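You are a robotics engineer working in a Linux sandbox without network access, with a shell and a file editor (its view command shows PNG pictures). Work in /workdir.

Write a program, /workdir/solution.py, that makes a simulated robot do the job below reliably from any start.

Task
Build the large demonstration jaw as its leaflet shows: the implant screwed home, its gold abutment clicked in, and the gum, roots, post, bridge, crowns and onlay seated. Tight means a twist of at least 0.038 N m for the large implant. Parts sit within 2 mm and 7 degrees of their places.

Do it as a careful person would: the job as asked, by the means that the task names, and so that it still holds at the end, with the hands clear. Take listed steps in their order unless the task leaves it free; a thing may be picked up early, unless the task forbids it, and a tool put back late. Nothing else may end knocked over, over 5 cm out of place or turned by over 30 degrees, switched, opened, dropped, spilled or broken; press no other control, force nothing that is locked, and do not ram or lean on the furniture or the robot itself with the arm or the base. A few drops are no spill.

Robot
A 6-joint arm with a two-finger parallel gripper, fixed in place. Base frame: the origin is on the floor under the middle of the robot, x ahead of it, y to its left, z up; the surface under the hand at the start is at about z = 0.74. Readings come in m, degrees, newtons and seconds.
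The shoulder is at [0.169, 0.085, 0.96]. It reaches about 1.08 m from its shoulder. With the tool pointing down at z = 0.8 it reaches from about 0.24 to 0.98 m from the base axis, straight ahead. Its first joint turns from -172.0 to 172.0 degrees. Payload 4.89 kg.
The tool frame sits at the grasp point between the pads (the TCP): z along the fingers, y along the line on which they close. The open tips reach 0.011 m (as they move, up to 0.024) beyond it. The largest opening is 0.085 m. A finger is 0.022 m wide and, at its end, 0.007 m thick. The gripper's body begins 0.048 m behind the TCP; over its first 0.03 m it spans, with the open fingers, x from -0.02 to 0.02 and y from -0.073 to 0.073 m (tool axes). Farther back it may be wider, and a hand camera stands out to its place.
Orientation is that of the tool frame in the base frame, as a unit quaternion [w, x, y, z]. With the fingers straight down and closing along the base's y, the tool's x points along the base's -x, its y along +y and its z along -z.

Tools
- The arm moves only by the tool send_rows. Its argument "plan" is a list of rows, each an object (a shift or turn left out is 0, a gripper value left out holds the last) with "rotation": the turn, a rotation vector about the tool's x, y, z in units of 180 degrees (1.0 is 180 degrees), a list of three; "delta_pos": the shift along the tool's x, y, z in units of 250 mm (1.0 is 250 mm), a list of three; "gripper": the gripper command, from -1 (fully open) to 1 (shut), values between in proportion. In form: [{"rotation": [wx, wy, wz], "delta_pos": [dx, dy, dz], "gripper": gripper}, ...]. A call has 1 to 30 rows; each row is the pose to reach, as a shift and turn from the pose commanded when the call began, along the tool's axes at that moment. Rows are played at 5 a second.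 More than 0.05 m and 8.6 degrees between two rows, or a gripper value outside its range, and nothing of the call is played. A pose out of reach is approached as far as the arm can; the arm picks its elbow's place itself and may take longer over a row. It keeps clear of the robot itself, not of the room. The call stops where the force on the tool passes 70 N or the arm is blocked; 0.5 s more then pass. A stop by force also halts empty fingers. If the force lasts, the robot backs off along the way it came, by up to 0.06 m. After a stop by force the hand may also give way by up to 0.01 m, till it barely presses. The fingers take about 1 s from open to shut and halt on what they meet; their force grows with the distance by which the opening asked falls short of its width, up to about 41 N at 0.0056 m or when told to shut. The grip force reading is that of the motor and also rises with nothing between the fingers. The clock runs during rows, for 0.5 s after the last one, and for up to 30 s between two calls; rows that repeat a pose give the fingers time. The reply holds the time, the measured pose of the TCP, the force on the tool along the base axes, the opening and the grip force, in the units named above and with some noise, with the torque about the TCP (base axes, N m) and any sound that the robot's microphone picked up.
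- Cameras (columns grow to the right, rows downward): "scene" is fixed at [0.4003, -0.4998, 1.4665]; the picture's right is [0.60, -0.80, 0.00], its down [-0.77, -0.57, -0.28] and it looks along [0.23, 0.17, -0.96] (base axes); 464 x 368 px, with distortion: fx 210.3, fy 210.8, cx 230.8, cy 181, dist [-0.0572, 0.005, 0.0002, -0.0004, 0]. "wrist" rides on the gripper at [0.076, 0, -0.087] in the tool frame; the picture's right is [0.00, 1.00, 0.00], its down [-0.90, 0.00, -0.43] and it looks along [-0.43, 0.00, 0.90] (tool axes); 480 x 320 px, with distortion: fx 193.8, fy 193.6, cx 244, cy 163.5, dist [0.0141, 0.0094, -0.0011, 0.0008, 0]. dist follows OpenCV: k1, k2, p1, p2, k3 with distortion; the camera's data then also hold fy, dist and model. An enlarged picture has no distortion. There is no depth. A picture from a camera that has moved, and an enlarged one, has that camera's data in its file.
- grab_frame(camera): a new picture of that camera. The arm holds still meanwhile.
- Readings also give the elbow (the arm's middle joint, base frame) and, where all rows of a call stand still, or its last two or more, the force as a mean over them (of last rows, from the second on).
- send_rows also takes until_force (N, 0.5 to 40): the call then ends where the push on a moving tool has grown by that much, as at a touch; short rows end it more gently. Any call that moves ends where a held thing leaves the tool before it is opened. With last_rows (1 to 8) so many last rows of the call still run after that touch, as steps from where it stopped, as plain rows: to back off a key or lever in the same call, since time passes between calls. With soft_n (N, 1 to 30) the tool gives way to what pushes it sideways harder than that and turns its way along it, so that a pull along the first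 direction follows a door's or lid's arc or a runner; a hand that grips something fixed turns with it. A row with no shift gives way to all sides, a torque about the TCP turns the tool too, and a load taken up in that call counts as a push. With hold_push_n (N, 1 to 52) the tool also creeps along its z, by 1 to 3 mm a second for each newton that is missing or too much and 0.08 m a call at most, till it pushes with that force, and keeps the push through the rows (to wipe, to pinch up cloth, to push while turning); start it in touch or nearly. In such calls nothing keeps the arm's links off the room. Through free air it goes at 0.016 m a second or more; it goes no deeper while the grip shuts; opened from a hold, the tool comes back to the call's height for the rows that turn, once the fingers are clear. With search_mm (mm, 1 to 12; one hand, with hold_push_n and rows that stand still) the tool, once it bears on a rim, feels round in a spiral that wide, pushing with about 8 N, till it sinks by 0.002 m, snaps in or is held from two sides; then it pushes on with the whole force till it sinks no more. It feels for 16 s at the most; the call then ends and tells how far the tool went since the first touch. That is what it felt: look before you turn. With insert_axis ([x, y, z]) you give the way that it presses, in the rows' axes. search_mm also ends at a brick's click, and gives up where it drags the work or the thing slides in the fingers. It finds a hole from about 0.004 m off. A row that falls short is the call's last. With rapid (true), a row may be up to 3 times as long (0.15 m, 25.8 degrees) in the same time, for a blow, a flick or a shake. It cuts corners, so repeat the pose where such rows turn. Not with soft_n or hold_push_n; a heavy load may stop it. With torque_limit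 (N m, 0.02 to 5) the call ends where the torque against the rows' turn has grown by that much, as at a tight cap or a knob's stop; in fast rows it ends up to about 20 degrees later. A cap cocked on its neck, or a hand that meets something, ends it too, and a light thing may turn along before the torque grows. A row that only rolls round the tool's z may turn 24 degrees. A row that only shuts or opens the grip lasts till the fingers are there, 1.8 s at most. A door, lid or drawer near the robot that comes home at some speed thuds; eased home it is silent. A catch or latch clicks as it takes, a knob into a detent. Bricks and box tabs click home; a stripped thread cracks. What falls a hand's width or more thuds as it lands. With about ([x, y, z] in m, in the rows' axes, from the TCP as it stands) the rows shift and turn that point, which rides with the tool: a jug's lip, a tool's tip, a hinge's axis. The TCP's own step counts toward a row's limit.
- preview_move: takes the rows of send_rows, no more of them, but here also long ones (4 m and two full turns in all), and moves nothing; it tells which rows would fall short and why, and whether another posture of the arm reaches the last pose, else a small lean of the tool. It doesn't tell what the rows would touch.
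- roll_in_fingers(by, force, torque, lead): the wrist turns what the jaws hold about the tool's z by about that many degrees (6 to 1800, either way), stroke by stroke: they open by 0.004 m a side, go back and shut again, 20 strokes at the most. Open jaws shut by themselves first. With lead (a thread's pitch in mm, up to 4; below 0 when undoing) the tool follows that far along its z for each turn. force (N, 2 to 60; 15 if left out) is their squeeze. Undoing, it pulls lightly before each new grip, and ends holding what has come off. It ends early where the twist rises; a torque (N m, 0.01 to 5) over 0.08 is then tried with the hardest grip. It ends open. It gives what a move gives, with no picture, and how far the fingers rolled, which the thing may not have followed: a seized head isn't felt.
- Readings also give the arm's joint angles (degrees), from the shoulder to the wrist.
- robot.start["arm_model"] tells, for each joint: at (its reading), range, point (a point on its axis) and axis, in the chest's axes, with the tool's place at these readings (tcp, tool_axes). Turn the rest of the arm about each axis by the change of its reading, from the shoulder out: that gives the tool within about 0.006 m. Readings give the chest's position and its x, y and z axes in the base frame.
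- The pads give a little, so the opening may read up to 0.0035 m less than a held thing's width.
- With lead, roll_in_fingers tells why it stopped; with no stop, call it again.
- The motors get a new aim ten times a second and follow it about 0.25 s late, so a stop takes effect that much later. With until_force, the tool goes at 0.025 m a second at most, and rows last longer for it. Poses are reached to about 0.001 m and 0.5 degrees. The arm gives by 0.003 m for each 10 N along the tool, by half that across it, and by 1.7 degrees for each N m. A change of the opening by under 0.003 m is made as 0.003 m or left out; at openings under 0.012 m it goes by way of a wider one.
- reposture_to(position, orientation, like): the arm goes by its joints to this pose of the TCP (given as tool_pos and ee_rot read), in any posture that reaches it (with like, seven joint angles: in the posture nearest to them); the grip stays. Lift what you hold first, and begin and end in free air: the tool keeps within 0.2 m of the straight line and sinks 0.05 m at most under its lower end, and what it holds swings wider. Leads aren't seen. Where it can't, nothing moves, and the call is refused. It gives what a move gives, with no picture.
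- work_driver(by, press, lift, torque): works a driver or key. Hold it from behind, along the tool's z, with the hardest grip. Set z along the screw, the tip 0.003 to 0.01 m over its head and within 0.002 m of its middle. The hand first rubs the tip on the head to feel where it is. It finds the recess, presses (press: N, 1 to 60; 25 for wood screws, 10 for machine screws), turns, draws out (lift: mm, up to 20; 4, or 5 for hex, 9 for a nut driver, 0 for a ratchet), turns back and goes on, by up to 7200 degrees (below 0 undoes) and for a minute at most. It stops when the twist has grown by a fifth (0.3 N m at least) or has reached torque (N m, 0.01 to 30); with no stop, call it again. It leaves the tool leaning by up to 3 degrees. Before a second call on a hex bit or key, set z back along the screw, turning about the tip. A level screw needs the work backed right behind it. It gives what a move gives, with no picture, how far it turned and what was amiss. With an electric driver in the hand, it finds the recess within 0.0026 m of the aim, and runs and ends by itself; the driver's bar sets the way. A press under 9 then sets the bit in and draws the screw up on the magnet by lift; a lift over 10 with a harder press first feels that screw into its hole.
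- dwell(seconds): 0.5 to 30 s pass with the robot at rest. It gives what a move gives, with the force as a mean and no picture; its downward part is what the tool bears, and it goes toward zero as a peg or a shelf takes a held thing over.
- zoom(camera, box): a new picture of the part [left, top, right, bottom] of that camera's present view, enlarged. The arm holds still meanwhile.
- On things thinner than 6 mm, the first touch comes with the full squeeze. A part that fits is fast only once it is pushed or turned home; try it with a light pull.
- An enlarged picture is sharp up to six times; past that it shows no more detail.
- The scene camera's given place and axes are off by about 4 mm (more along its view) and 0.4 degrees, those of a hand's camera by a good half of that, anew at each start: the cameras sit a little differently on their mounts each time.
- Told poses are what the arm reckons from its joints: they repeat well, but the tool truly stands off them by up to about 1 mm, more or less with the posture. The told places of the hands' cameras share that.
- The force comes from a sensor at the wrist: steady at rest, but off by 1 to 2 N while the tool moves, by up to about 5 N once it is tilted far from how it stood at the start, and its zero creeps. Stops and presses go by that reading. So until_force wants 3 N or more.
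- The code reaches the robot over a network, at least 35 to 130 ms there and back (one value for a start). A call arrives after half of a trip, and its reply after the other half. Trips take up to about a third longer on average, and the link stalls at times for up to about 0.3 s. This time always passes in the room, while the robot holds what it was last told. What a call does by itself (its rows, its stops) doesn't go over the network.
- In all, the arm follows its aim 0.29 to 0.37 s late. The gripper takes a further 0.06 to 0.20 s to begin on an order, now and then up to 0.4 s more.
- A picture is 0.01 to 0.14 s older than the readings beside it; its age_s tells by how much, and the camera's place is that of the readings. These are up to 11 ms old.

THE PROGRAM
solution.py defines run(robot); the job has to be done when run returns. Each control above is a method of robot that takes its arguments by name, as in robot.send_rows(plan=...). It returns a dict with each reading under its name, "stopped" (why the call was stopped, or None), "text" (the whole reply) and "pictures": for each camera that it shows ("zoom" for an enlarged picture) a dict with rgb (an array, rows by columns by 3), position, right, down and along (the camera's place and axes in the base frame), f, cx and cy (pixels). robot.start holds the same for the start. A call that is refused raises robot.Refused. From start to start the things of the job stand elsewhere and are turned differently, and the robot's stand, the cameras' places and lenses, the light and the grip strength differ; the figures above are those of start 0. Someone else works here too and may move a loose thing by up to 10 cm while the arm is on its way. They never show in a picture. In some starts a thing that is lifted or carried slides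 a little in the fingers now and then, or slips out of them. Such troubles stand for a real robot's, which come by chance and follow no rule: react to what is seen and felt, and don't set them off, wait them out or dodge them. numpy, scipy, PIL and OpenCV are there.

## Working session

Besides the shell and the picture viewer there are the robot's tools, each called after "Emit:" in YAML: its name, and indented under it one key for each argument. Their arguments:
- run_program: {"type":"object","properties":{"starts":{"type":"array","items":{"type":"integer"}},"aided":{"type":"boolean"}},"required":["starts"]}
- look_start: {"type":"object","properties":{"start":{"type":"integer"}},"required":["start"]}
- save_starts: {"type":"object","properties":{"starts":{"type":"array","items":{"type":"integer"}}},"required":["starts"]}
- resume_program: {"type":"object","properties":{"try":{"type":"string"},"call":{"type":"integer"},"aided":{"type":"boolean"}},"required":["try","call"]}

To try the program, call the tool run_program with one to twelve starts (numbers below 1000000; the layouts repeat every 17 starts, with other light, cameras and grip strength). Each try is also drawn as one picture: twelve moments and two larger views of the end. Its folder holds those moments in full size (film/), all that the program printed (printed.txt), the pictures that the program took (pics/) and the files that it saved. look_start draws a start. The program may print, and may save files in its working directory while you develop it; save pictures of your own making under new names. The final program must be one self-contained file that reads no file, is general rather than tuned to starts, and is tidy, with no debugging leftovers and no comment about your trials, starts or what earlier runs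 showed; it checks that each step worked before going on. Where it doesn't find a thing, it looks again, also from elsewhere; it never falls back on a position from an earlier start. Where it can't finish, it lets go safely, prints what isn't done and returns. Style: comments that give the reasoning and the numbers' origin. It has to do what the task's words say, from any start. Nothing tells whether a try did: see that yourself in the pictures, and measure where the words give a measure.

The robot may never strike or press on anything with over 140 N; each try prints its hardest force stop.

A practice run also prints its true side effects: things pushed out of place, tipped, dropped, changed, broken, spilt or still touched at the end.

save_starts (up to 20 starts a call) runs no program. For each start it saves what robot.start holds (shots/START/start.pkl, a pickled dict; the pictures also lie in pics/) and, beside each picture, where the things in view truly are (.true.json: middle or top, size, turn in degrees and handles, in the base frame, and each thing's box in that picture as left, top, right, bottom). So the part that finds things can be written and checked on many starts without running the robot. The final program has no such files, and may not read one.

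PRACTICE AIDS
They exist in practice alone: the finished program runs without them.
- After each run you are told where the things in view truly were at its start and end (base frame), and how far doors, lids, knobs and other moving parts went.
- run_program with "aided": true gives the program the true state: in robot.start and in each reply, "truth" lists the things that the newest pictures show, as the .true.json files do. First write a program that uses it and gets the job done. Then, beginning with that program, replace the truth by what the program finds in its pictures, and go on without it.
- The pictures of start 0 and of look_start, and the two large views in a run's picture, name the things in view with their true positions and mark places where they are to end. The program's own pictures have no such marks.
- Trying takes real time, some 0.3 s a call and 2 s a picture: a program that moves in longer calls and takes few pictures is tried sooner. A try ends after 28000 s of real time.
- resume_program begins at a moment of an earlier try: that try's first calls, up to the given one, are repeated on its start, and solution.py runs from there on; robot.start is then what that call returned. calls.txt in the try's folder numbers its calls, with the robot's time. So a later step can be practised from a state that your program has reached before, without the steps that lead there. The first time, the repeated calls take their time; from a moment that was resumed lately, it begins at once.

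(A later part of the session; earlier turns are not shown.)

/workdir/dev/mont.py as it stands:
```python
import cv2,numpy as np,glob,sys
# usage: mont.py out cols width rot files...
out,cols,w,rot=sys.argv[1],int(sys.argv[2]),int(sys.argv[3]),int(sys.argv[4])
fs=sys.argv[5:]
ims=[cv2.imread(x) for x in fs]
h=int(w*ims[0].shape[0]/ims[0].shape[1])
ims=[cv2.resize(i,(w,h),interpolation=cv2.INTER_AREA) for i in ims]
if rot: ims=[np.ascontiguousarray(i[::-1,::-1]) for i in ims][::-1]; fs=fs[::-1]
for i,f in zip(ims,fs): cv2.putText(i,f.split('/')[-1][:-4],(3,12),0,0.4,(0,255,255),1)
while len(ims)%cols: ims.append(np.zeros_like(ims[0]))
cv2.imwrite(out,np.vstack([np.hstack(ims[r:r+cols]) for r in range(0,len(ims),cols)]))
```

View /workdir/m1.png

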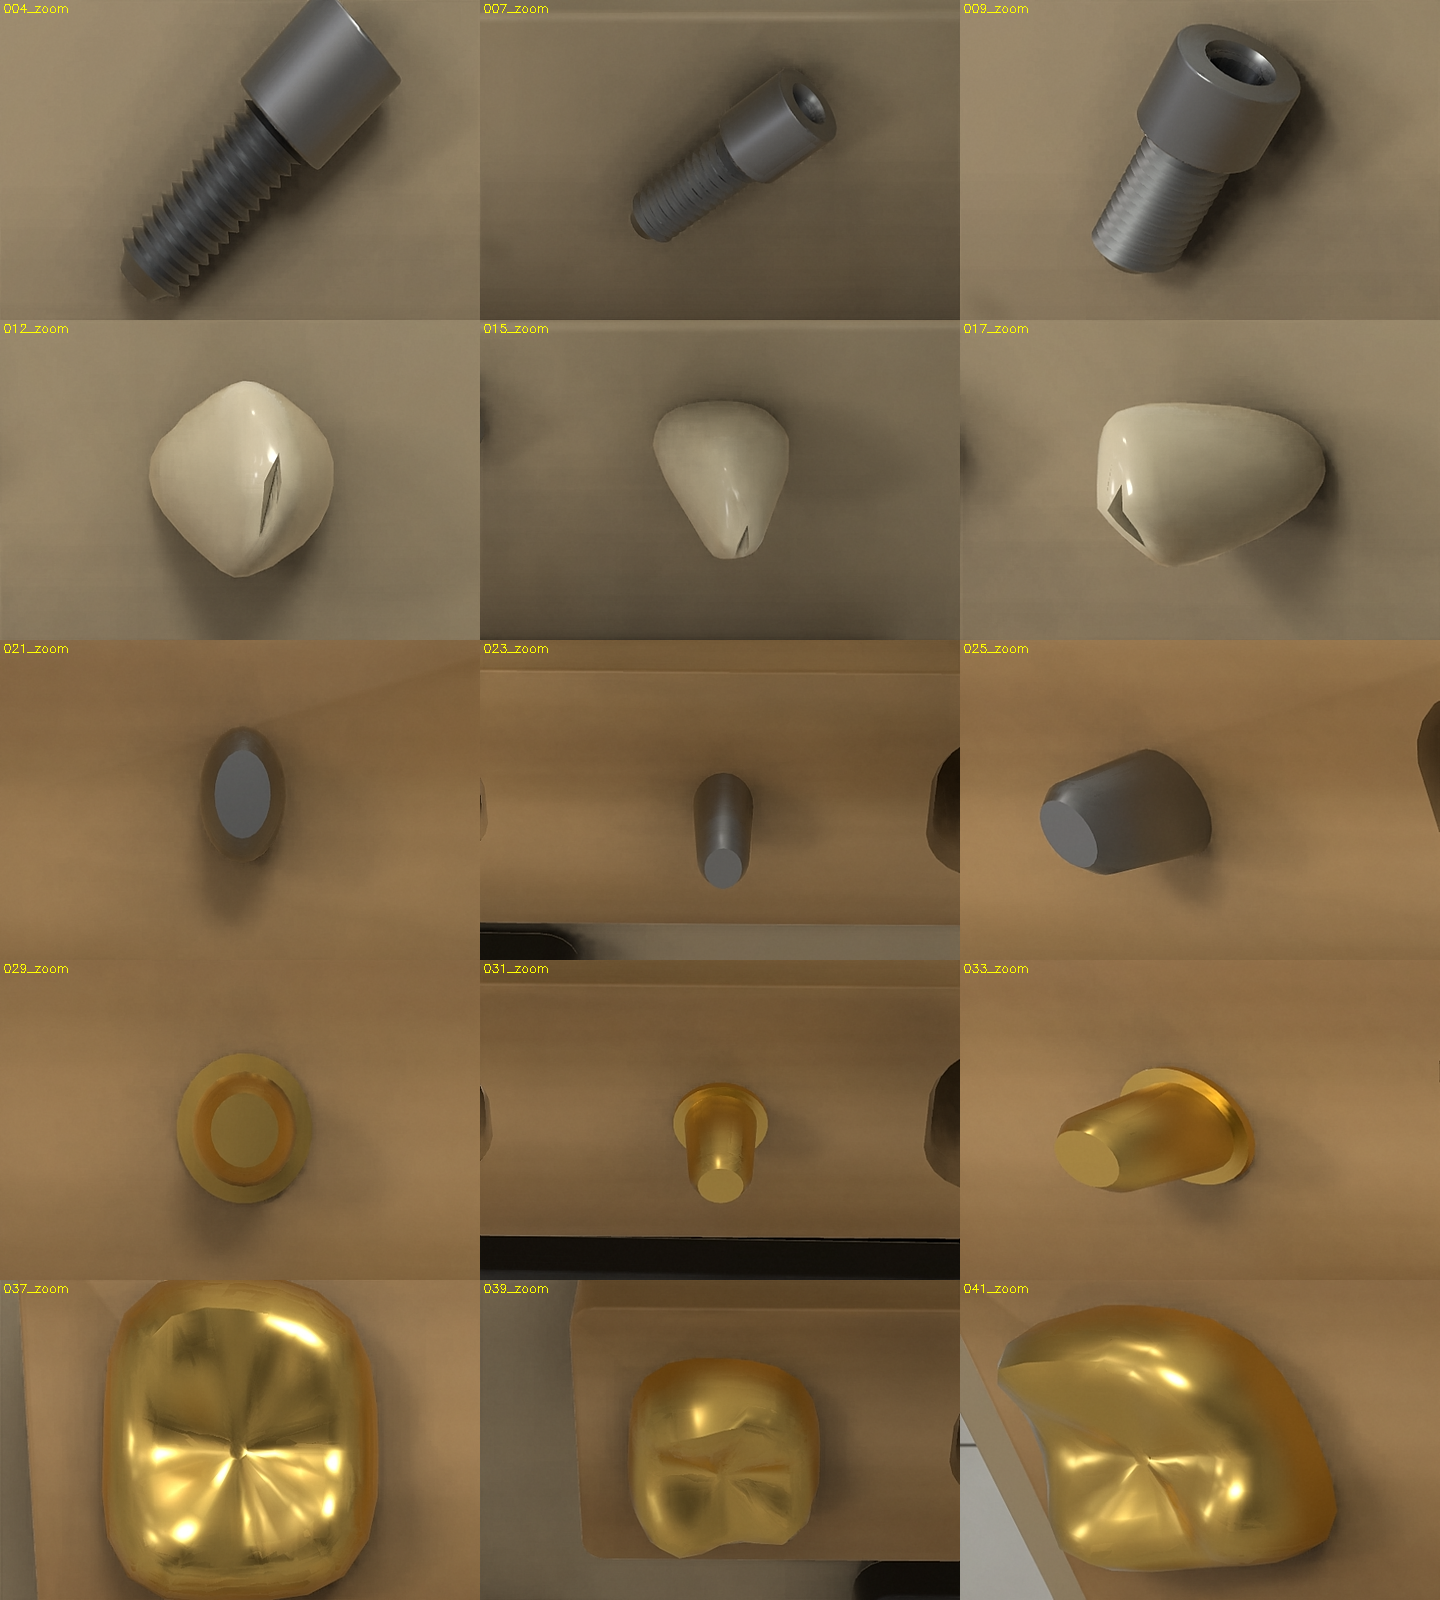

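View /workdir/m2.png

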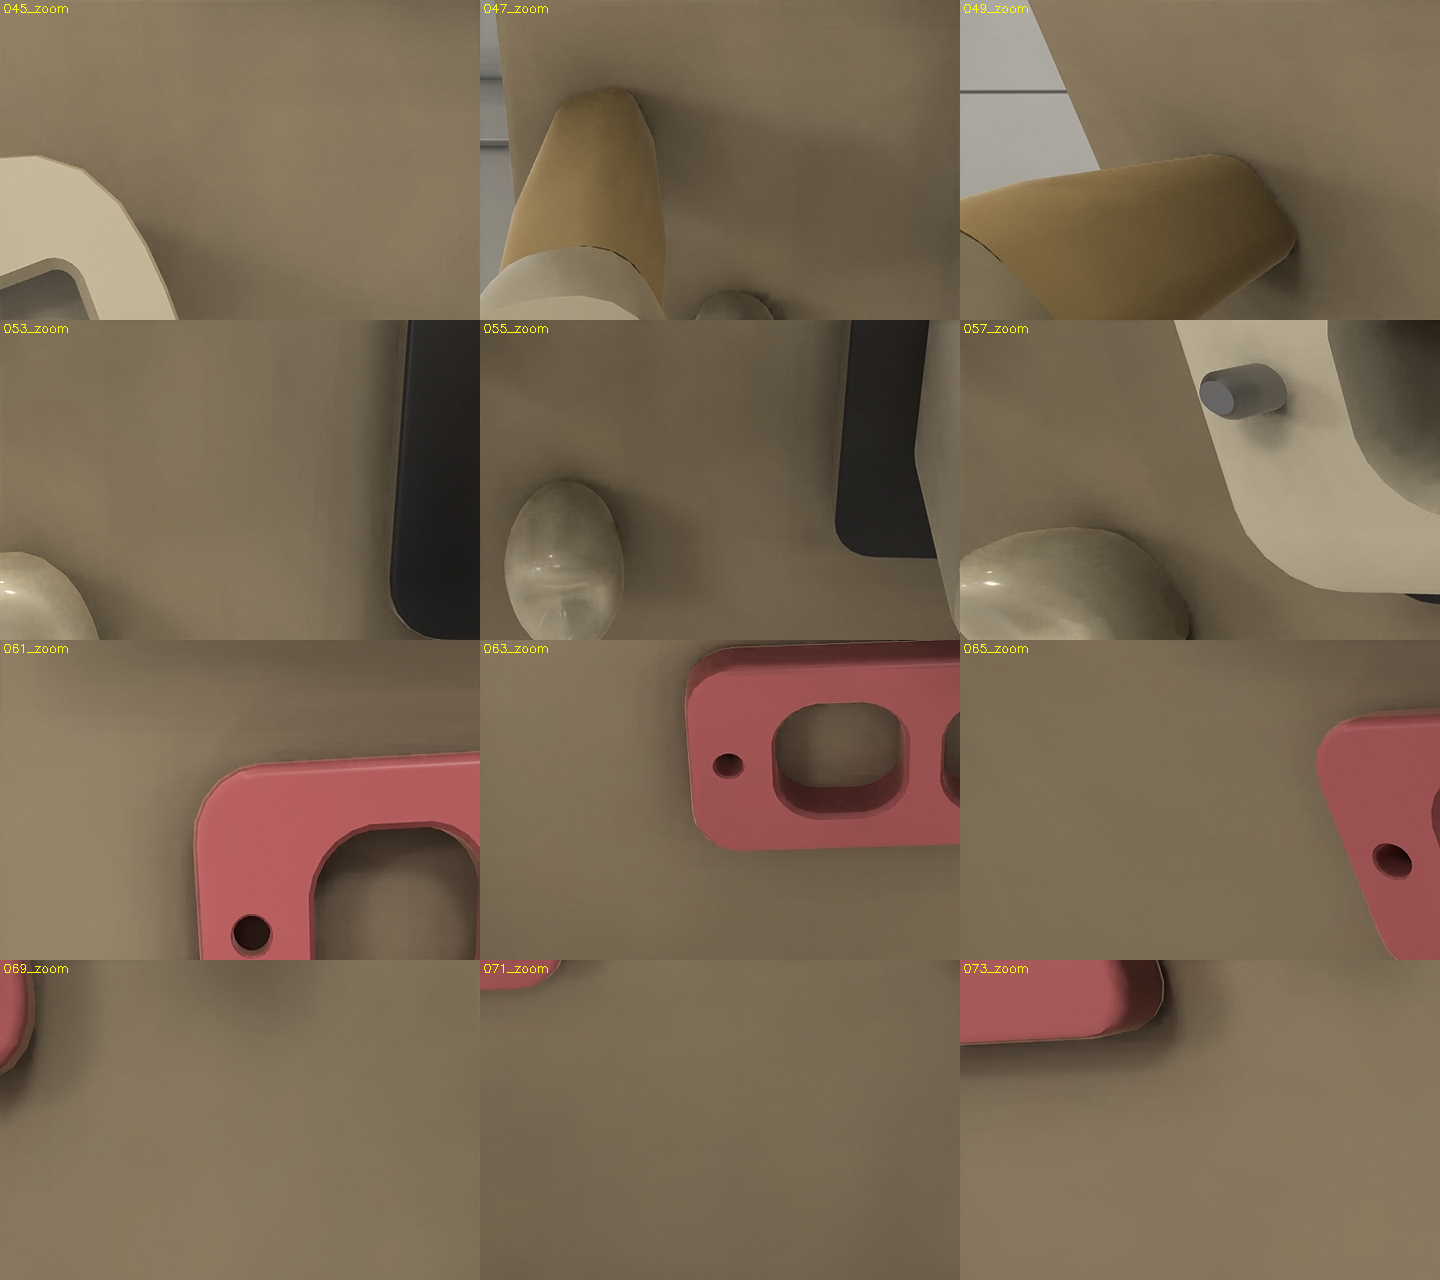

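View /workdir/m3.png

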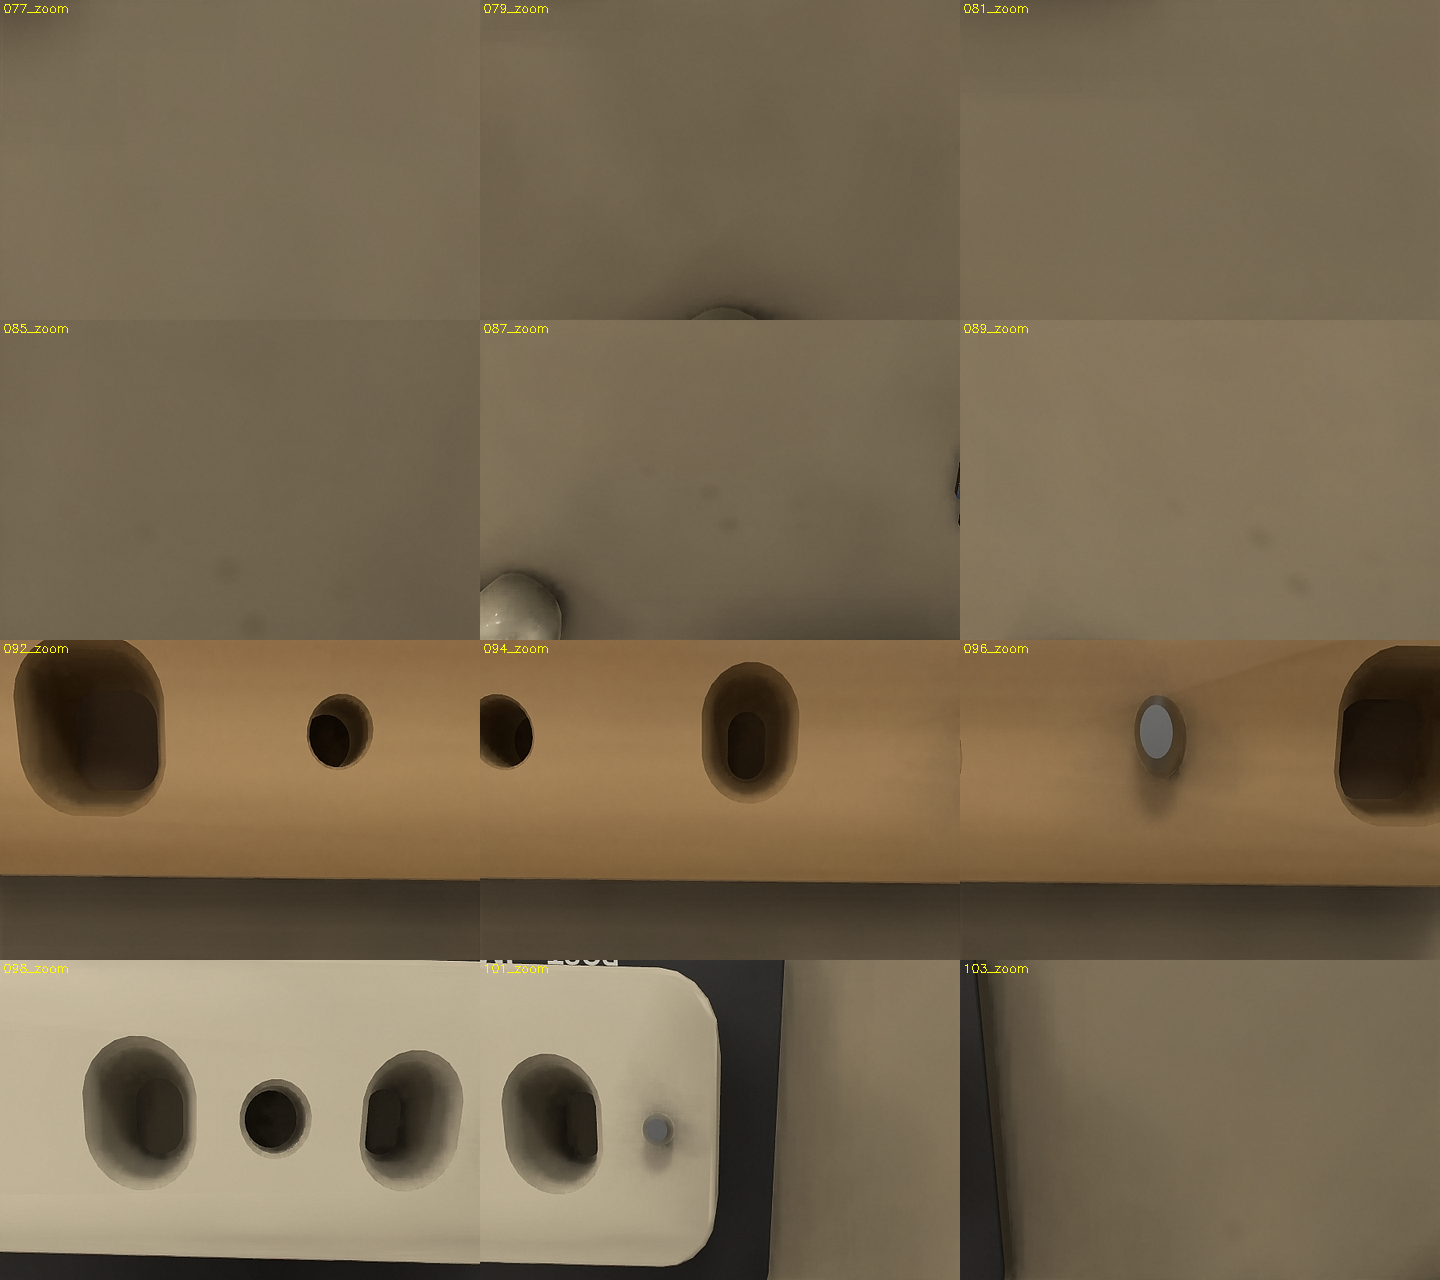

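```bash
cd /workdir; for f in 037 039 041 045 047 053 061; do cat runs/006_start0/pics/${f}_zoom.json; echo; done; sed -n 30,48p runs/006_start0/calls.txt; ls runs/006_start0/pics | head -12; cat runs/006_start0/pics/004_zoom.true.json | head -c 1500
```

```text
{"position": [0.4175, -0.7377, 0.9216], "right": [0.0006, 1.0, -0.0014], "down": [0.9029, 0.0001, 0.4298], "along": [0.4298, -0.0016, -0.9029], "f": 1166.9, "cx": 243.1, "cy": 721.3, "age_s": 0.043}
{"position": [0.2871, -0.7381, 0.9219], "right": [0.0008, 1.0, -0.0016], "down": [0.9028, -0.0, 0.43], "along": [0.43, -0.0018, -0.9028], "f": 1163.4, "cx": 241.3, "cy": -187.9, "age_s": 0.021}
{"position": [0.3778, -0.5986, 0.9225], "right": [0.0001, 1.0, -0.0017], "down": [0.9028, 0.0007, 0.43], "along": [0.43, -0.0016, -0.9028], "f": 1168.1, "cx": 1338.0, "cy": 364.3, "age_s": 0.023}
{"position": [0.4907, -0.7663, 0.9248], "right": [0.0005, 1.0, -0.0044], "down": [0.9025, 0.0014, 0.4307], "along": [0.4307, -0.0042, -0.9025], "f": 1166.9, "cx": 242.6, "cy": 720.3, "age_s": 0.015}
{"position": [0.3609, -0.7658, 0.9245], "right": [0.0005, 1.0, -0.0047], "down": [0.9023, 0.0016, 0.431], "along": [0.431, -0.0045, -0.9023], "f": 1162.7, "cx": 241.3, "cy": -145.8, "age_s": 0.033}
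{"position": [0.5395, -0.7319, 0.9259], "right": [0.0005, 1.0, -0.0058], "down": [0.902, 0.0021, 0.4317], "along": [0.4317, -0.0055, -0.902], "f": 1166.9, "cx": 242.6, "cy": 719.6, "age_s": 0.027}
{"position": [0.5996, -0.6814, 0.9355], "right": [0.0006, 1.0, -0.0099], "down": [0.9007, 0.0038, 0.4344], "along": [0.4344, -0.0092, -0.9007], "f": 1166.9, "cx": 242.6, "cy": 720.3, "age_s": 0.038}
30 31.3 s send_rows
31 33.6 s send_rows
32 33.6 s zoom
33 35.5 s send_rows
34 35.6 s zoom
35 37.6 s send_rows
36 37.7 s zoom
37 38.5 s send_rows
38 40.6 s send_rows
39 40.6 s zoom
40 42.5 s send_rows
41 42.6 s zoom
42 44.6 s send_rows
43 44.7 s zoom
44 45.6 s send_rows
45 47.3 s send_rows
46 47.4 s zoom
47 49.3 s send_rows
48 49.4 s zoom
000_scene.json
000_scene.png
000_wrist.json
000_wrist.png
004_zoom.json
004_zoom.png
007_zoom.json
007_zoom.png
009_zoom.json
009_zoom.png
012_zoom.json
012_zoom.pngcat: runs/006_start0/pics/004_zoom.true.json: No such file or directory
```

```bash
cd /workdir; cat > dev/base.py <<'E'
import numpy as np, cv2, pickle, time
from scipy.spatial.transform import Rotation as Rot
UP=np.array([0,0,1.])
def rot(axis,deg):
    a=np.asarray(axis,float); return Rot.from_rotvec(a/np.linalg.norm(a)*np.radians(deg)).as_matrix()
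def quat_R(q): return Rot.from_quat([q[1],q[2],q[3],q[0]]).as_matrix()
def down(yaw_deg=0): return rot(UP,yaw_deg)@np.diag([-1.,1,-1])
def wrap(a): return (a+180)%360-180
class Kin:
    def __init__(s,start):
        m=start['arm_model']; k=[i for i in range(7) if np.linalg.norm(m['axis'][i])>0]; s.k=k
        C=np.array(start['chest axes']).T; c=np.array(start['chest position'])
        s.at=np.array(m['at'])[k]; s.rng=np.array(m['range'])[k]
        s.pt=np.array(m['point'])[k]@C.T+c; s.ax=np.array(m['axis'])[k]@C.T; s.ax/=np.linalg.norm(s.ax,axis=1)[:,None]
        s.tcp=C@m['tcp']+c; s.R=Rot.from_matrix(C@np.array(m['tool_axes']).T).as_matrix()
    def fk(s,q):
        Rs=Rot.from_rotvec(s.ax*np.radians(q-s.at)[:,None]).as_matrix()
        R=np.eye(3); t=np.zeros(3); P=[];A=[]
        for i in range(6):
            P.append(R@s.pt[i]+t); A.append(R@s.ax[i])
            t=t+R@(s.pt[i]-Rs[i]@s.pt[i]); R=R@Rs[i]
        return R@s.tcp+t,R@s.R,np.array(P),np.array(A)
    def ik(s,p,R,q0):
        q=np.array(q0,float)
        for it in range(40):
            t,Rr,P,A=s.fk(q)
            e=np.r_[p-t,0.3*Rot.from_matrix(R@Rr.T).as_rotvec()]
            if np.linalg.norm(e)<1e-4: return q
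            J=np.vstack([np.cross(A,t-P).T,0.3*A.T])
            d=np.degrees(np.linalg.solve(J.T@J+1e-4*np.eye(6),J.T@e))
            q+=d*min(1,25/np.abs(d).max()); q[2]=max(q[2],10)
        return None
class Arm:
    def __init__(s,robot):
        s.r=robot; s.kin=Kin(robot.start); s.take(robot.start); s.g=-1
    def take(s,r):
        s.last=r; s.p=np.array(r['tool_pos'],float); s.R=quat_R(r['ee_rot']); s.q=np.array(r['joint angles'])[s.kin.k]; return r
    def rows(s,poses,g=None,**kw):
        plan=[]
        for p,R in poses:
            row={'delta_pos':(s.R.T@(p-s.p)/0.25).tolist(),'rotation':(Rot.from_matrix(s.R.T@R).as_rotvec()/np.pi).tolist()}
            if g is not None: row['gripper']=g
            plan.append(row)
        return s.take(s.r.send_rows(plan=plan,**kw))
    def solve(s,p,R):
        q=s.kin.ik(p,R,[np.degrees(np.arctan2(p[1],p[0]-.06))-12,20,90,110,90,0][:5]+[s.q[5]])
        if q is None: return None
        q[5]=wrap(q[5])
        return q if abs(q[5])<171 else None
    def go(s,p,R,hold=0):
        p=np.array(p,float); q=s.solve(p,R)
        if q is None: print('unreachable',p); return None
        q0=s.q.copy(); p0=s.p.copy(); R0=s.R.copy()
        spin=q[5]-q0[5]-(q[0]-q0[0])
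        rv=Rot.from_matrix(R@rot(UP,-1*0)@rot([0,0,1],-spin)@R0.T).as_rotvec()
        n=int(max(1,np.ceil(np.linalg.norm(p-p0)/.04),np.ceil((abs(spin)+np.degrees(np.linalg.norm(rv)))/8)))
        poses=[(p0+(p-p0)*k/n,Rot.from_rotvec(rv*k/n).as_matrix()@R0@rot([0,0,1],spin*k/n)) for k in range(1,n+1)]+[(p,R)]*hold
        for i in range(0,len(poses),20):
            r=s.rows(poses[i:i+20])
            if r['stopped']: print('STOP',r['stopped']); break
        return r
    def move(s,p,R=None,step=0.04,g=None,hold=0,**kw):
        p=np.array(p,float); R=s.R if R is None else R
        rv=Rot.from_matrix(s.R.T@R).as_rotvec()
        n=max(1,int(np.ceil(np.linalg.norm(p-s.p)/step)),int(np.ceil(np.degrees(np.linalg.norm(rv))/8)))
        poses=[(s.p+(p-s.p)*k/n,s.R@Rot.from_rotvec(rv*k/n).as_matrix()) for k in range(1,n+1)]+[(p,R)]*hold
        for i in range(0,len(poses),30):
            r=s.rows(poses[i:i+30],g,**kw)
            if r['stopped']: print('STOP',r['stopped']); break
        return r
def proj(pic,P):
    d=np.asarray(P,float)-pic['position']
    z=d@pic['along']; x=d@pic['right']/z; y=d@pic['down']/z
    return np.stack([pic['cx']+pic['f']*x,pic['cy']+pic.get('fy',pic['f'])*y],-1)
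CAM=np.array([0.076,0,-0.087])
def zoom_at(robot,pic,P,w):
    u,v=proj(pic,P)
    u=np.clip(u,w/2,480-w/2); v=np.clip(v,w/3,320-w/3)
    return robot.zoom(camera='wrist',box=[u-w/2,v-w/3,u+w/2,v+w/3])
def wristpic(robot,a):
    s=robot.start; R0=quat_R(s['ee_rot']); p0=np.array(s['tool_pos']); w=dict(s['pictures']['wrist'])
    w['position']=a.p+a.R@R0.T@(w['position']-p0)
    for k in ('right','down','along'): w[k]=a.R@R0.T@w[k]
    return w
E
cat dev/base.py - > solution.py <<'E'
def run(robot):
    t0=time.time()
    a=Arm(robot)
    T={t['name']:t for t in robot.start['truth']}
    a.go([0.55,-0.35,0.95],down(0))
    log=[]
    for n in ['drilled molar','large implant crown','premolar root','molar root','hollow canine root','large bridge','large pointed crown']:
        c=np.array(T[n]['centre']); w=130 if 'bridge' in n else 100
        k=0
        for az,off in ((0,0),(0,.13),(90,.13),(180,.13),(270,.13)):
            yaw=T[n]['yaw']+az; R=down(yaw)
            cam=np.array([c[0],c[1],0.94])-rot(UP,yaw)@[off,0,0]
            if a.go(cam-R@CAM,R,hold=1) is None: continue
            r=zoom_at(robot,wristpic(robot,a),c,w)
            log.append((n,az,off,r['pictures']['zoom'],a.last['tool_pos'],a.last['ee_rot'],T[n]))
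            print(n,az,off,np.round(a.p-(cam-R@CAM),4),a.q)
    pickle.dump(log,open('log.pkl','wb'))
    print(time.time()-t0)
E
```

```text
(no output)
```

Emit:
run_program:
  starts: [1]
  aided: true

```text
start 1: the program ran to its end; ended at 129 s after 73 calls; force stops 0; side effects: none; picture: runs/007_start1/film.png
truly, at the start (base frame, m): demonstration jaw block middle [0.622, -0.376, 0.769], turned -86.0 degrees; gum strip middle [0.728, -0.429, 0.745], turned -91.0 degrees; hollow canine root middle [0.498, -0.189, 0.763], turned 23.0 degrees; premolar root middle [0.457, -0.476, 0.769], turned -151.0 degrees; molar root middle [0.46, -0.275, 0.769], turned 153.0 degrees; drilled molar middle [0.748, -0.19, 0.769], turned 82.0 degrees; core post middle [0.52, -0.308, 0.776], turned -90.0 degrees; molar onlay middle [0.519, -0.59, 0.779], turned -90.0 degrees; large bridge middle [0.578, -0.156, 0.753], turned -67.0 degrees; large pointed crown middle [0.457, -0.393, 0.756], turned -59.0 degrees; large implant crown middle [0.635, -0.59, 0.753], turned 47.0 degrees; large implant middle [0.76, -0.276, 0.747], turned 92.0 degrees; implant abutment middle [0.52, -0.496, 0.779], turned -90.0 degrees; root rack middle [0.52, -0.425, 0.758], turned -90.0 degrees; address label middle [0.722, -0.095, 0.815], turned -90.0 degrees; label feeder middle [0.756, -0.095, 0.777], turned -90.0 degrees
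truly, at the end (base frame, m): demonstration jaw block middle [0.622, -0.376, 0.769], turned -86.0 degrees; gum strip middle [0.728, -0.429, 0.745], turned -91.0 degrees; hollow canine root middle [0.498, -0.189, 0.763], turned 23.0 degrees; premolar root middle [0.457, -0.476, 0.769], turned -151.0 degrees; molar root middle [0.46, -0.275, 0.769], turned 153.0 degrees; core post middle [0.52, -0.308, 0.776], turned -90.0 degrees; molar onlay middle [0.519, -0.59, 0.779], turned -90.0 degrees; large pointed crown middle [0.457, -0.393, 0.756], turned -59.0 degrees; large implant crown middle [0.635, -0.59, 0.753], turned 47.0 degrees; large implant middle [0.76, -0.276, 0.747], turned 92.0 degrees; implant abutment middle [0.52, -0.496, 0.779], turned -90.0 degrees; root rack middle [0.52, -0.425, 0.758], turned -90.0 degrees; label feeder middle [0.756, -0.095, 0.777], turned -90.0 degrees
truly, parts that move: blue mailer right lid wing turns from 90 (shut) to 0 (open) degrees: 0 at the start, 0 to 0 on the way, 0 at the end; blue mailer right inner wall turns from 90 (shut) to 0 (open) degrees: 0 at the start, 0 to 0 on the way, 0 at the end; blue mailer right wall top turns from 90 (shut) to 0 (open) degrees: 0 at the start, 0 to 0 on the way, 0 at the end; blue mailer right front ear turns from 90 (shut) to 0 (open) degrees: -0 at the start, -0 to -0 on the way, -0 at the end
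.1 -96.7]
large implant crown 0 0.13 [0.     0.0002 0.0005] [ -58.8   53.7   53.6  107.5   89.9 -106.1]
large implant crown 90 0.13 [-0.0001 -0.0002  0.0002] [-54.3  63.3  34.8  98.1  90.1 168.8]
large implant crown 180 0.13 [-0.0005  0.0001 -0.0002] [-51.3  52.7  55.7 108.8  90.1  81.8]
large implant crown 270 0.13 [-0.0001 -0.0006 -0.0002] [-56.   45.3  69.3 114.7  89.8 -13.1]
premolar root 0 0 [ 0.0003 -0.0002  0.0015] [-69.8  26.5 101.9 128.1  90.1  81. ]
premolar root 0 0.13 [ 0.0003 -0.0007 -0.0008] [-57.6  29.   98.3 127.5  90.1  93.2]
premolar root 90 0.13 [-0.      0.0008 -0.0002] [-62.8  21.6 110.  131.7  90.   -1.4]
premolar root 180 0.13 [ 0.0004 -0.0002 -0.0001] [-67.8  26.8 101.6 128.1  89.9 -96.7]
unreachable [ 0.48317972 -0.52322946  0.853     ]
molar root 0 0 [-0.0004 -0.0004  0.0001] [-55.2   3.1 134.4 137.5  89.8 151.7]
molar root 0 0.13 [0.0002 0.0002 0.0002] [-48.2  18.6 114.4 132.9  89.8 158.6]
molar root 90 0.13 [-0.      0.0002 -0.0003] [-44.2  12.  123.9 136.2  90.2  73.2]
molar root 180 0.13 [ 0.0005 -0.0001  0.0004] [-53.5   6.  131.  136.8  89.9 -26.7]
molar root 270 0.13 [-0.0005 -0.0001 -0.0001] [ -56.3   13.7  121.4  135.    90.3 -119.4]
hollow canine root 0 0 [ 0.0004  0.0009 -0.0001] [-31.9  17.8 115.8 134.   90.1 -55. ]
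hollow canine root 0 0.13 [-0.0007 -0.0003  0.0001] [-46.2   7.1 129.8 137.   90.  -69. ]
hollow canine root 90 0.13 [-0.0002 -0.0002  0.0004] [ -42.5   16.3  117.6  133.5   89.9 -155.5]
hollow canine root 180 0.13 [-0.0004  0.0004 -0.0003] [-34.1  16.  118.2 134.2  90.  122.8]
hollow canine root 270 0.13 [-0.     -0.0007 -0.0004] [-36.3   7.  130.2 137.4  89.9  30.7]
large bridge 0 0 [0.0004 0.0007 0.0001] [-35.5  24.5 105.5 130.1  90.   31.6]
large bridge 0 0.13 [-0.0006 -0.0003  0.0004] [-27.4  15.  119.7 134.9  90.   39.6]
large bridge 90 0.13 [0.0009 0.0007 0.0001] [-36.1  14.4 120.5 134.7  90.  -59.1]
large bridge 180 0.13 [-0.0005 -0.0006 -0.0007] [ -34.3   22.9  107.9  130.7   90.3 -147.3]
large bridge 270 0.13 [-0.      0.0002  0.0004] [-26.6  23.5 106.9 130.4  90.  130.4]
large pointed crown 0 0 [ 0.0002  0.0001 -0.0002] [-58.7  29.   98.1 127.   89.8   0.3]
large pointed crown 0 0.13 [-0.0003  0.      0.    ] [-58.4  14.9 119.8 134.9  90.3   0.7]
large pointed crown 90 0.13 [ 0.0005  0.0003 -0.0001] [-64.4  19.6 112.9 132.5  89.8 -95.4]
unreachable [ 0.48481206 -0.43928703  0.853     ]
large pointed crown 270 0.13 [-0.0002 -0.0001  0.0006] [-53.1  22.4 108.8 131.5  89.8  96.2]
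63.921648025512695
```

```bash
cd /workdir; D=$(ls -d runs/*|tail -1); ls $D; F=($D/pics/*zoom.png); python3 dev/mont.py m1.png 5 320 0 ${F[@]}
```

```text
calls.txt
film
film.png
log.pkl
pics
printed.txt
solution.py
```

View /workdir/m1.png

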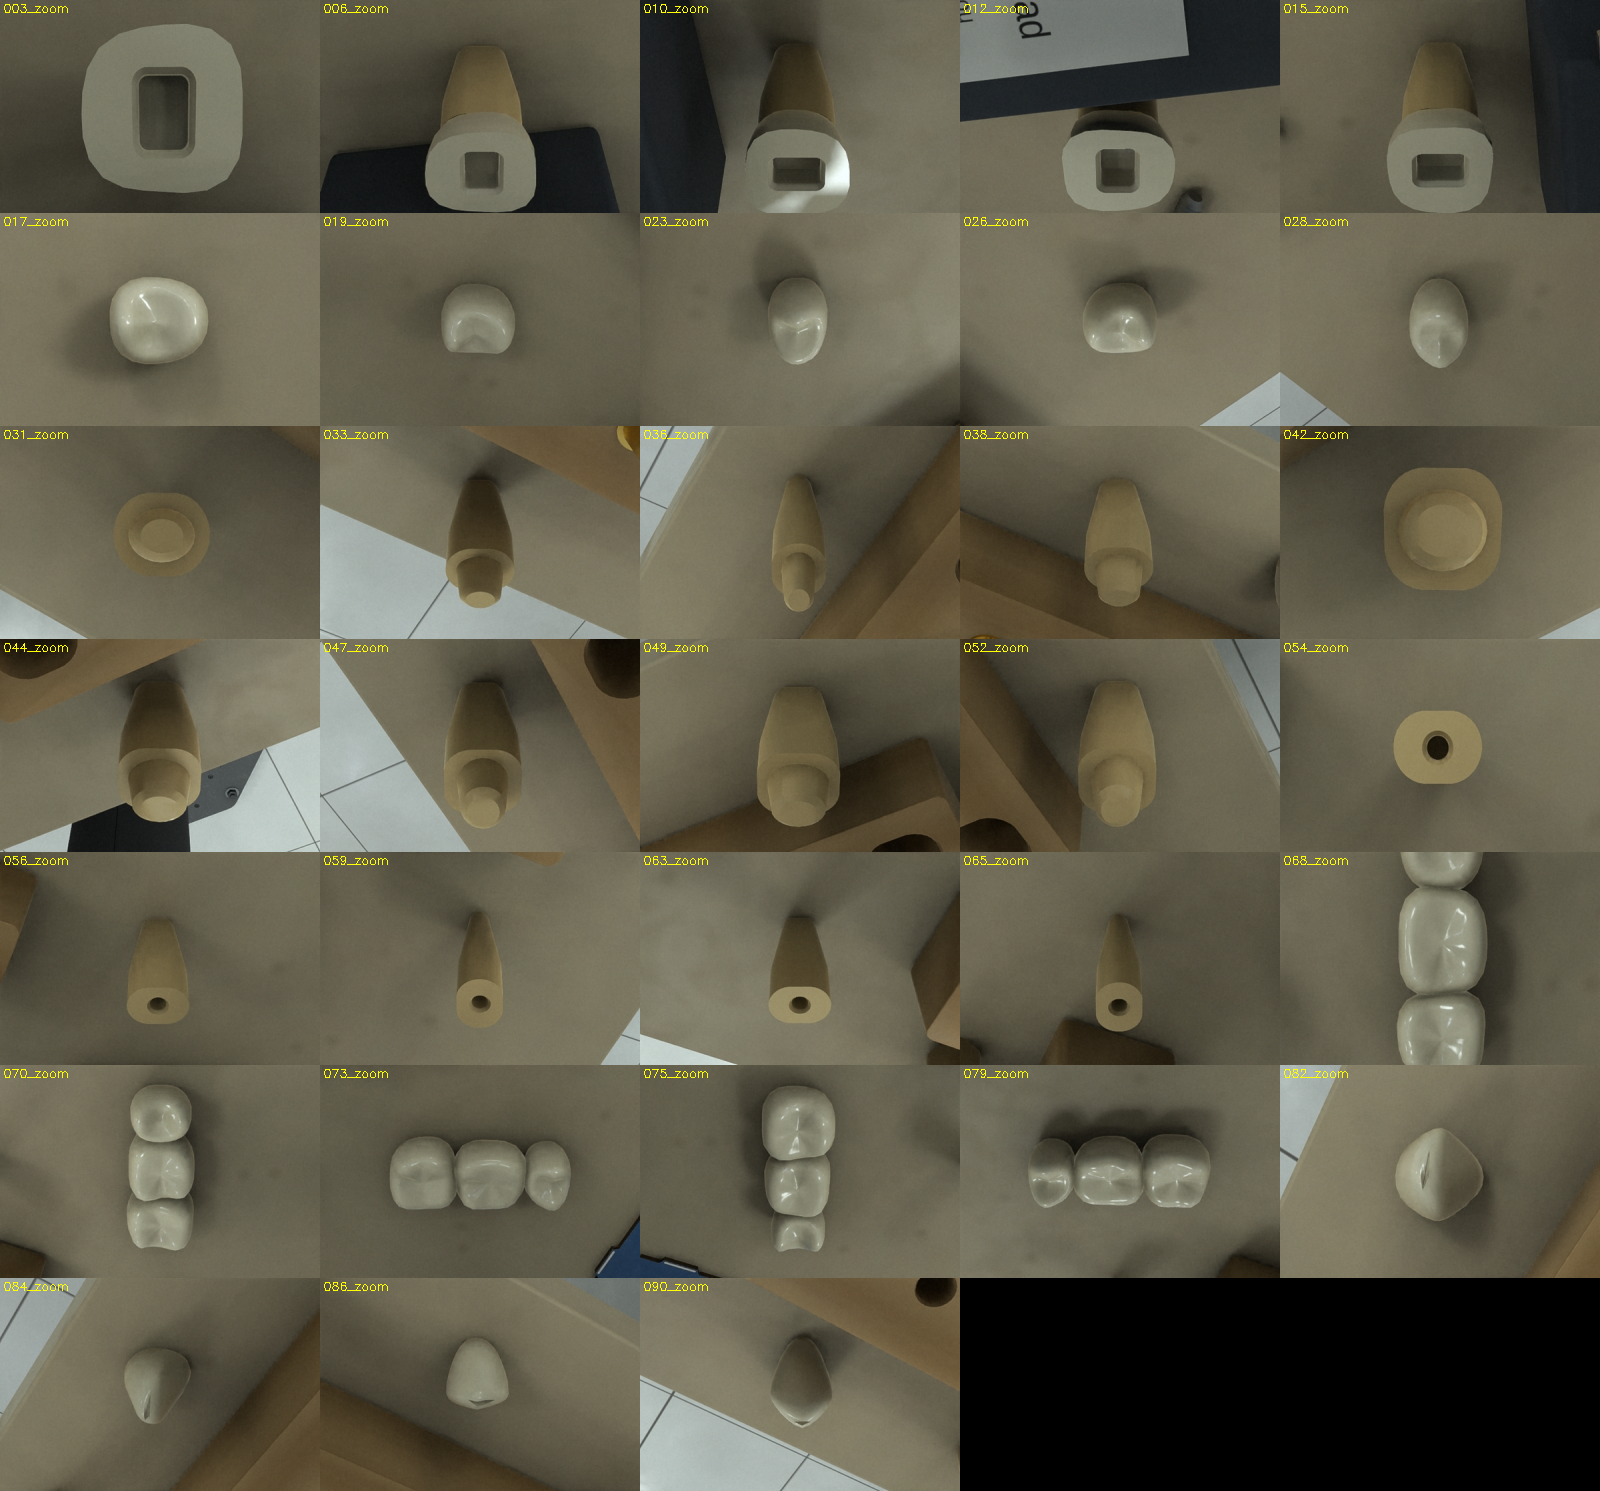

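```bash
cd /workdir; cat dev/base.py - > solution.py <<'E'
def run(robot):
    a=Arm(robot)
    T={t['name']:t for t in robot.start['truth']}
    b=np.array(T['demonstration jaw block']['centre'])
    a.go([b[0]-.05,b[1],1.0],down(0)); r=robot.grab_frame(camera='wrist')
    T.update({t['name']:t for t in r['truth']})
    log=[]
    def shot(n,c,yaw,off,w,h=.94,tilt=0):
        R=rot(UP,yaw)@rot([0,1,0],tilt)@down(0)
        cam=np.array([c[0],c[1],h])-rot(UP,yaw)@[off,0,0]; p=cam-R@CAM
        if max(cam[0],p[0])>b[0]+.2: return
        if a.solve(p,R) is None: return
        a.go(p,R,hold=1)
        r=zoom_at(robot,wristpic(robot,a),c,w)
        T.update({t['name']:t for t in r['truth']})
        log.append((n,yaw,off,r['pictures']['zoom'],a.last['tool_pos'],a.last['ee_rot'],T.get(n)))
    n='demonstration jaw block'; y=T[n]['yaw']; ex=rot(UP,y)[:,0]; top=b+[0,0,.02]
    for az in (0,90,180,270):
        shot(n,top,y+az,0.03,330 if az%180 else 400)
        shot(n,top-ex*.055,y+az,0.0,160); shot(n,top+ex*.055,y+az,0.0,160)
        shot(n,top-ex*.055,y+az,0.1,160); shot(n,top+ex*.055,y+az,0.1,160)
    for az in (90,270,0):
        for tilt in (-20,25): shot(n,top-ex*.05,y+az,0.06,160,.96,tilt)
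    n='gum strip'; c=np.array(T[n]['centre']); y=T[n]['yaw']; ex=rot(UP,y)[:,0]
    for az in (90,270):
        for s in (-.05,.05):
            shot(n,c+ex*s,y+az,0,140); shot(n,c+ex*s,y+az,.08,140)
    n='root rack'; c=np.array(T['implant abutment']['centre'] if 'implant abutment' in T else T['core post']['centre']); y=T['core post']['yaw']; ex=rot(UP,y)[:,0]
    c=np.array(T['core post']['centre'])+ex*.117
    for az in (90,270):
        for s in (-.14,-.047,.047,.14): shot(n,c+ex*s,y+az,0.02,170)
    for n in ['core post','implant abutment','molar onlay','large implant','drilled molar','large implant crown','premolar root','molar root','hollow canine root','large bridge','large pointed crown']:
        if n not in T: continue
        c=np.array(T[n]['centre']); w=150 if 'bridge' in n else 110 if n in('drilled molar','molar root','premolar root') else 85
        for az,off in ((0,0),(0,.1),(45,.22),(90,.1),(135,.22),(180,.1),(225,.22),(270,.1),(315,.22)):
            shot(n,c,T[n]['yaw']+az+(90 if 'bridge' in n and off==0 else 0),off,w if off<.2 else 80)
    pickle.dump((robot.start,log),open('log.pkl','wb'))
E
```

```text
(no output)
```

Emit:
run_program:
  starts: [5,13,14]
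  aided: true

```text
start 5: the program ran to its end; ended at 401 s after 285 calls; force stops 0; side effects: none; picture: runs/008_start5/film.png
truly, at the start (base frame, m): demonstration jaw block middle [0.588, -0.41, 0.769], turned -95.0 degrees; gum strip middle [0.685, -0.425, 0.745], turned -90.0 degrees; hollow canine root middle [0.514, -0.438, 0.763], turned -88.0 degrees; premolar root middle [0.406, -0.212, 0.769], turned 175.0 degrees; molar root middle [0.454, -0.157, 0.769], turned 90.0 degrees; drilled molar middle [0.734, -0.506, 0.769], turned 126.0 degrees; core post middle [0.47, -0.308, 0.776], turned -90.0 degrees; molar onlay middle [0.47, -0.589, 0.779], turned -90.0 degrees; large bridge middle [0.694, -0.227, 0.753], turned -140.0 degrees; large pointed crown middle [0.624, -0.62, 0.756], turned -160.0 degrees; large implant crown middle [0.41, -0.581, 0.753], turned 171.0 degrees; large implant middle [0.385, -0.302, 0.747], turned -179.0 degrees; implant abutment middle [0.47, -0.496, 0.779], turned -90.0 degrees; root rack middle [0.47, -0.425, 0.758], turned -90.0 degrees
truly, at the end (base frame, m): demonstration jaw block middle [0.588, -0.41, 0.769], turned -95.0 degrees; gum strip middle [0.685, -0.425, 0.745], turned -90.0 degrees; hollow canine root middle [0.514, -0.438, 0.763], turned -88.0 degrees; premolar root middle [0.406, -0.212, 0.769], turned 175.0 degrees; molar root middle [0.454, -0.157, 0.769], turned 90.0 degrees; drilled molar middle [0.766, -0.412, 0.752], turned 33.0 degrees; molar onlay middle [0.47, -0.589, 0.779], turned -90.0 degrees; large bridge middle [0.694, -0.227, 0.753], turned -140.0 degrees; large pointed crown middle [0.624, -0.62, 0.756], turned -160.0 degrees; large implant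 crown middle [0.41, -0.581, 0.753], turned 171.0 degrees; large implant middle [0.385, -0.302, 0.747], turned -179.0 degrees; implant abutment middle [0.47, -0.496, 0.779], turned -90.0 degrees; root rack middle [0.47, -0.425, 0.758], turned -90.0 degrees; demonstration jaw leaflet middle [0.927, -0.348, 0.873], turned -101.0 degrees
truly, parts that move: blue mailer right inner wall turns from 90 (shut) to 0 (open) degrees: 0 at the start, 0 to 0 on the way, 0 at the end; blue mailer right front ear turns from 90 (shut) to 0 (open) degrees: -0 at the start, -0 to -0 on the way, -0 at the end; blue mailer right wall top turns from 90 (shut) to 0 (open) degrees: 0 at the start, 0 to 0 on the way, 0 at the end; blue mailer right lid wing turns from 90 (shut) to 0 (open) degrees: 0 at the start, 0 to 0 on the way, 0 at the end

start 13: the program ran to its end; ended at 386 s after 284 calls; force stops 0; side effects: none; picture: runs/008_start13/film.png
truly, at the start (base frame, m): demonstration jaw block middle [0.536, -0.466, 0.769], turned -96.0 degrees; gum strip middle [0.653, -0.483, 0.745], turned -92.0 degrees; hollow canine root middle [0.358, -0.399, 0.763], turned 112.0 degrees; premolar root middle [0.357, -0.556, 0.769], turned -8.0 degrees; molar root middle [0.477, -0.281, 0.769], turned -169.0 degrees; drilled molar middle [0.653, -0.319, 0.769], turned 46.0 degrees; core post middle [0.42, -0.358, 0.776], turned -90.0 degrees; molar onlay middle [0.42, -0.639, 0.779], turned -90.0 degrees; large bridge middle [0.476, -0.221, 0.753], turned 11.0 degrees; large pointed crown middle [0.356, -0.644, 0.756], turned 103.0 degrees; large implant crown middle [0.714, -0.42, 0.753], turned 176.0 degrees; large implant middle [0.63, -0.262, 0.747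], turned 22.0 degrees; implant abutment middle [0.42, -0.546, 0.779], turned -90.0 degrees
truly, at the end (base frame, m): demonstration jaw block middle [0.536, -0.466, 0.769], turned -96.0 degrees; gum strip middle [0.653, -0.483, 0.745], turned -92.0 degrees; hollow canine root middle [0.358, -0.399, 0.763], turned 112.0 degrees; premolar root middle [0.357, -0.556, 0.769], turned -8.0 degrees; molar root middle [0.477, -0.281, 0.769], turned -169.0 degrees; drilled molar middle [0.653, -0.319, 0.769], turned 46.0 degrees; molar onlay middle [0.42, -0.639, 0.779], turned -90.0 degrees; large bridge middle [0.476, -0.221, 0.753], turned 11.0 degrees; large pointed crown middle [0.356, -0.644, 0.756], turned 103.0 degrees; large implant crown middle [0.714, -0.42, 0.753], turned 176.0 degrees; large implant middle [0.63, -0.262, 0.747], turned 22.0 degrees; root rack middle [0.42, -0.475, 0.758], turned -90.0 degrees
truly, parts that move: blue mailer right inner wall turns from 90 (shut) to 0 (open) degrees: 0 at the start, 0 to 0 on the way, 0 at the end; blue mailer right front ear turns from 90 (shut) to 0 (open) degrees: -0 at the start, -0 to -0 on the way, -0 at the end; blue mailer right lid wing turns from 90 (shut) to 0 (open) degrees: 0 at the start, 0 to 0 on the way, 0 at the end; blue mailer right wall top turns from 90 (shut) to 0 (open) degrees: 0 at the start, 0 to 0 on the way, 0 at the end

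start 14: the program ran to its end; ended at 358 s after 256 calls; force stops 0; side effects: none; picture: runs/008_start14/film.png
truly, at the start (base frame, m): demonstration jaw block middle [0.559, -0.38, 0.769], turned -93.0 degrees; gum strip middle [0.651, -0.386, 0.745], turned -86.0 degrees; hollow canine root middle [0.713, -0.499, 0.763], turned 32.0 degrees; premolar root middle [0.421, -0.332, 0.769], turned -66.0 degrees; molar root middle [0.404, -0.564, 0.769], turned 38.0 degrees; drilled molar middle [0.409, -0.412, 0.769], turned 179.0 degrees; core post middle [0.47, -0.308, 0.776], turned -90.0 degrees; molar onlay middle [0.47, -0.589, 0.779], turned -90.0 degrees; large bridge middle [0.666, -0.219, 0.753], turned 166.0 degrees; large pointed crown middle [0.785, -0.423, 0.756], turned 21.0 degrees; large implant crown middle [0.648, -0.542, 0.753], turned -21.0 degrees; large implant middle [0.758, -0.291, 0.747], turned 89.0 degrees; implant abutment middle [0.47, -0.496, 0.779], turned -90.0 degrees; root rack middle [0.47, -0.425, 0.758], turned -90.0 degrees
truly, at the end (base frame, m): demonstration jaw block middle [0.559, -0.38, 0.769], turned -93.0 degrees; gum strip middle [0.651, -0.386, 0.745], turned -86.0 degrees; hollow canine root middle [0.713, -0.499, 0.763], turned 32.0 degrees; premolar root middle [0.421, -0.332, 0.769], turned -66.0 degrees; molar root middle [0.404, -0.564, 0.769], turned 38.0 degrees; drilled molar middle [0.409, -0.412, 0.769], turned 179.0 degrees; molar onlay middle [0.47, -0.589, 0.779], turned -90.0 degrees; large bridge middle [0.666, -0.219, 0.753], turned 166.0 degrees; large pointed crown middle [0.785, -0.423, 0.756], turned 21.0 degrees; large implant crown middle [0.648, -0.542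, 0.753], turned -21.0 degrees; large implant middle [0.758, -0.291, 0.747], turned 89.0 degrees; implant abutment middle [0.47, -0.496, 0.779], turned -90.0 degrees; root rack middle [0.47, -0.425, 0.758], turned -90.0 degrees; demonstration jaw leaflet middle [0.921, -0.328, 0.873], turned -92.0 degrees; label feeder middle [0.706, -0.095, 0.777], turned -90.0 degrees
truly, parts that move: blue mailer right inner wall turns from 90 (shut) to 0 (open) degrees: 0 at the start, 0 to 0 on the way, 0 at the end; blue mailer right wall top turns from 90 (shut) to 0 (open) degrees: 0 at the start, 0 to 0 on the way, 0 at the end; blue mailer right front ear turns from 90 (shut) to 0 (open) degrees: -0 at the start, -0 to -0 on the way, -0 at the end
```

```bash
cd /workdir; ls runs; D=$(ls -d runs/*start5|tail -1); F=($D/pics/*zoom.png); echo ${#F[@]}; python3 dev/mont.py m1.png 3 480 0 ${F[5]} ${F[6]} ${F[7]} ${F[8]} ${F[9]} ${F[26]} ${F[28]} ${F[35]} ${F[36]}
```

```text
002_start1
003_start0
004_start0
005_start0
006_start0
007_start1
008_start13
008_start14
008_start5
131
```

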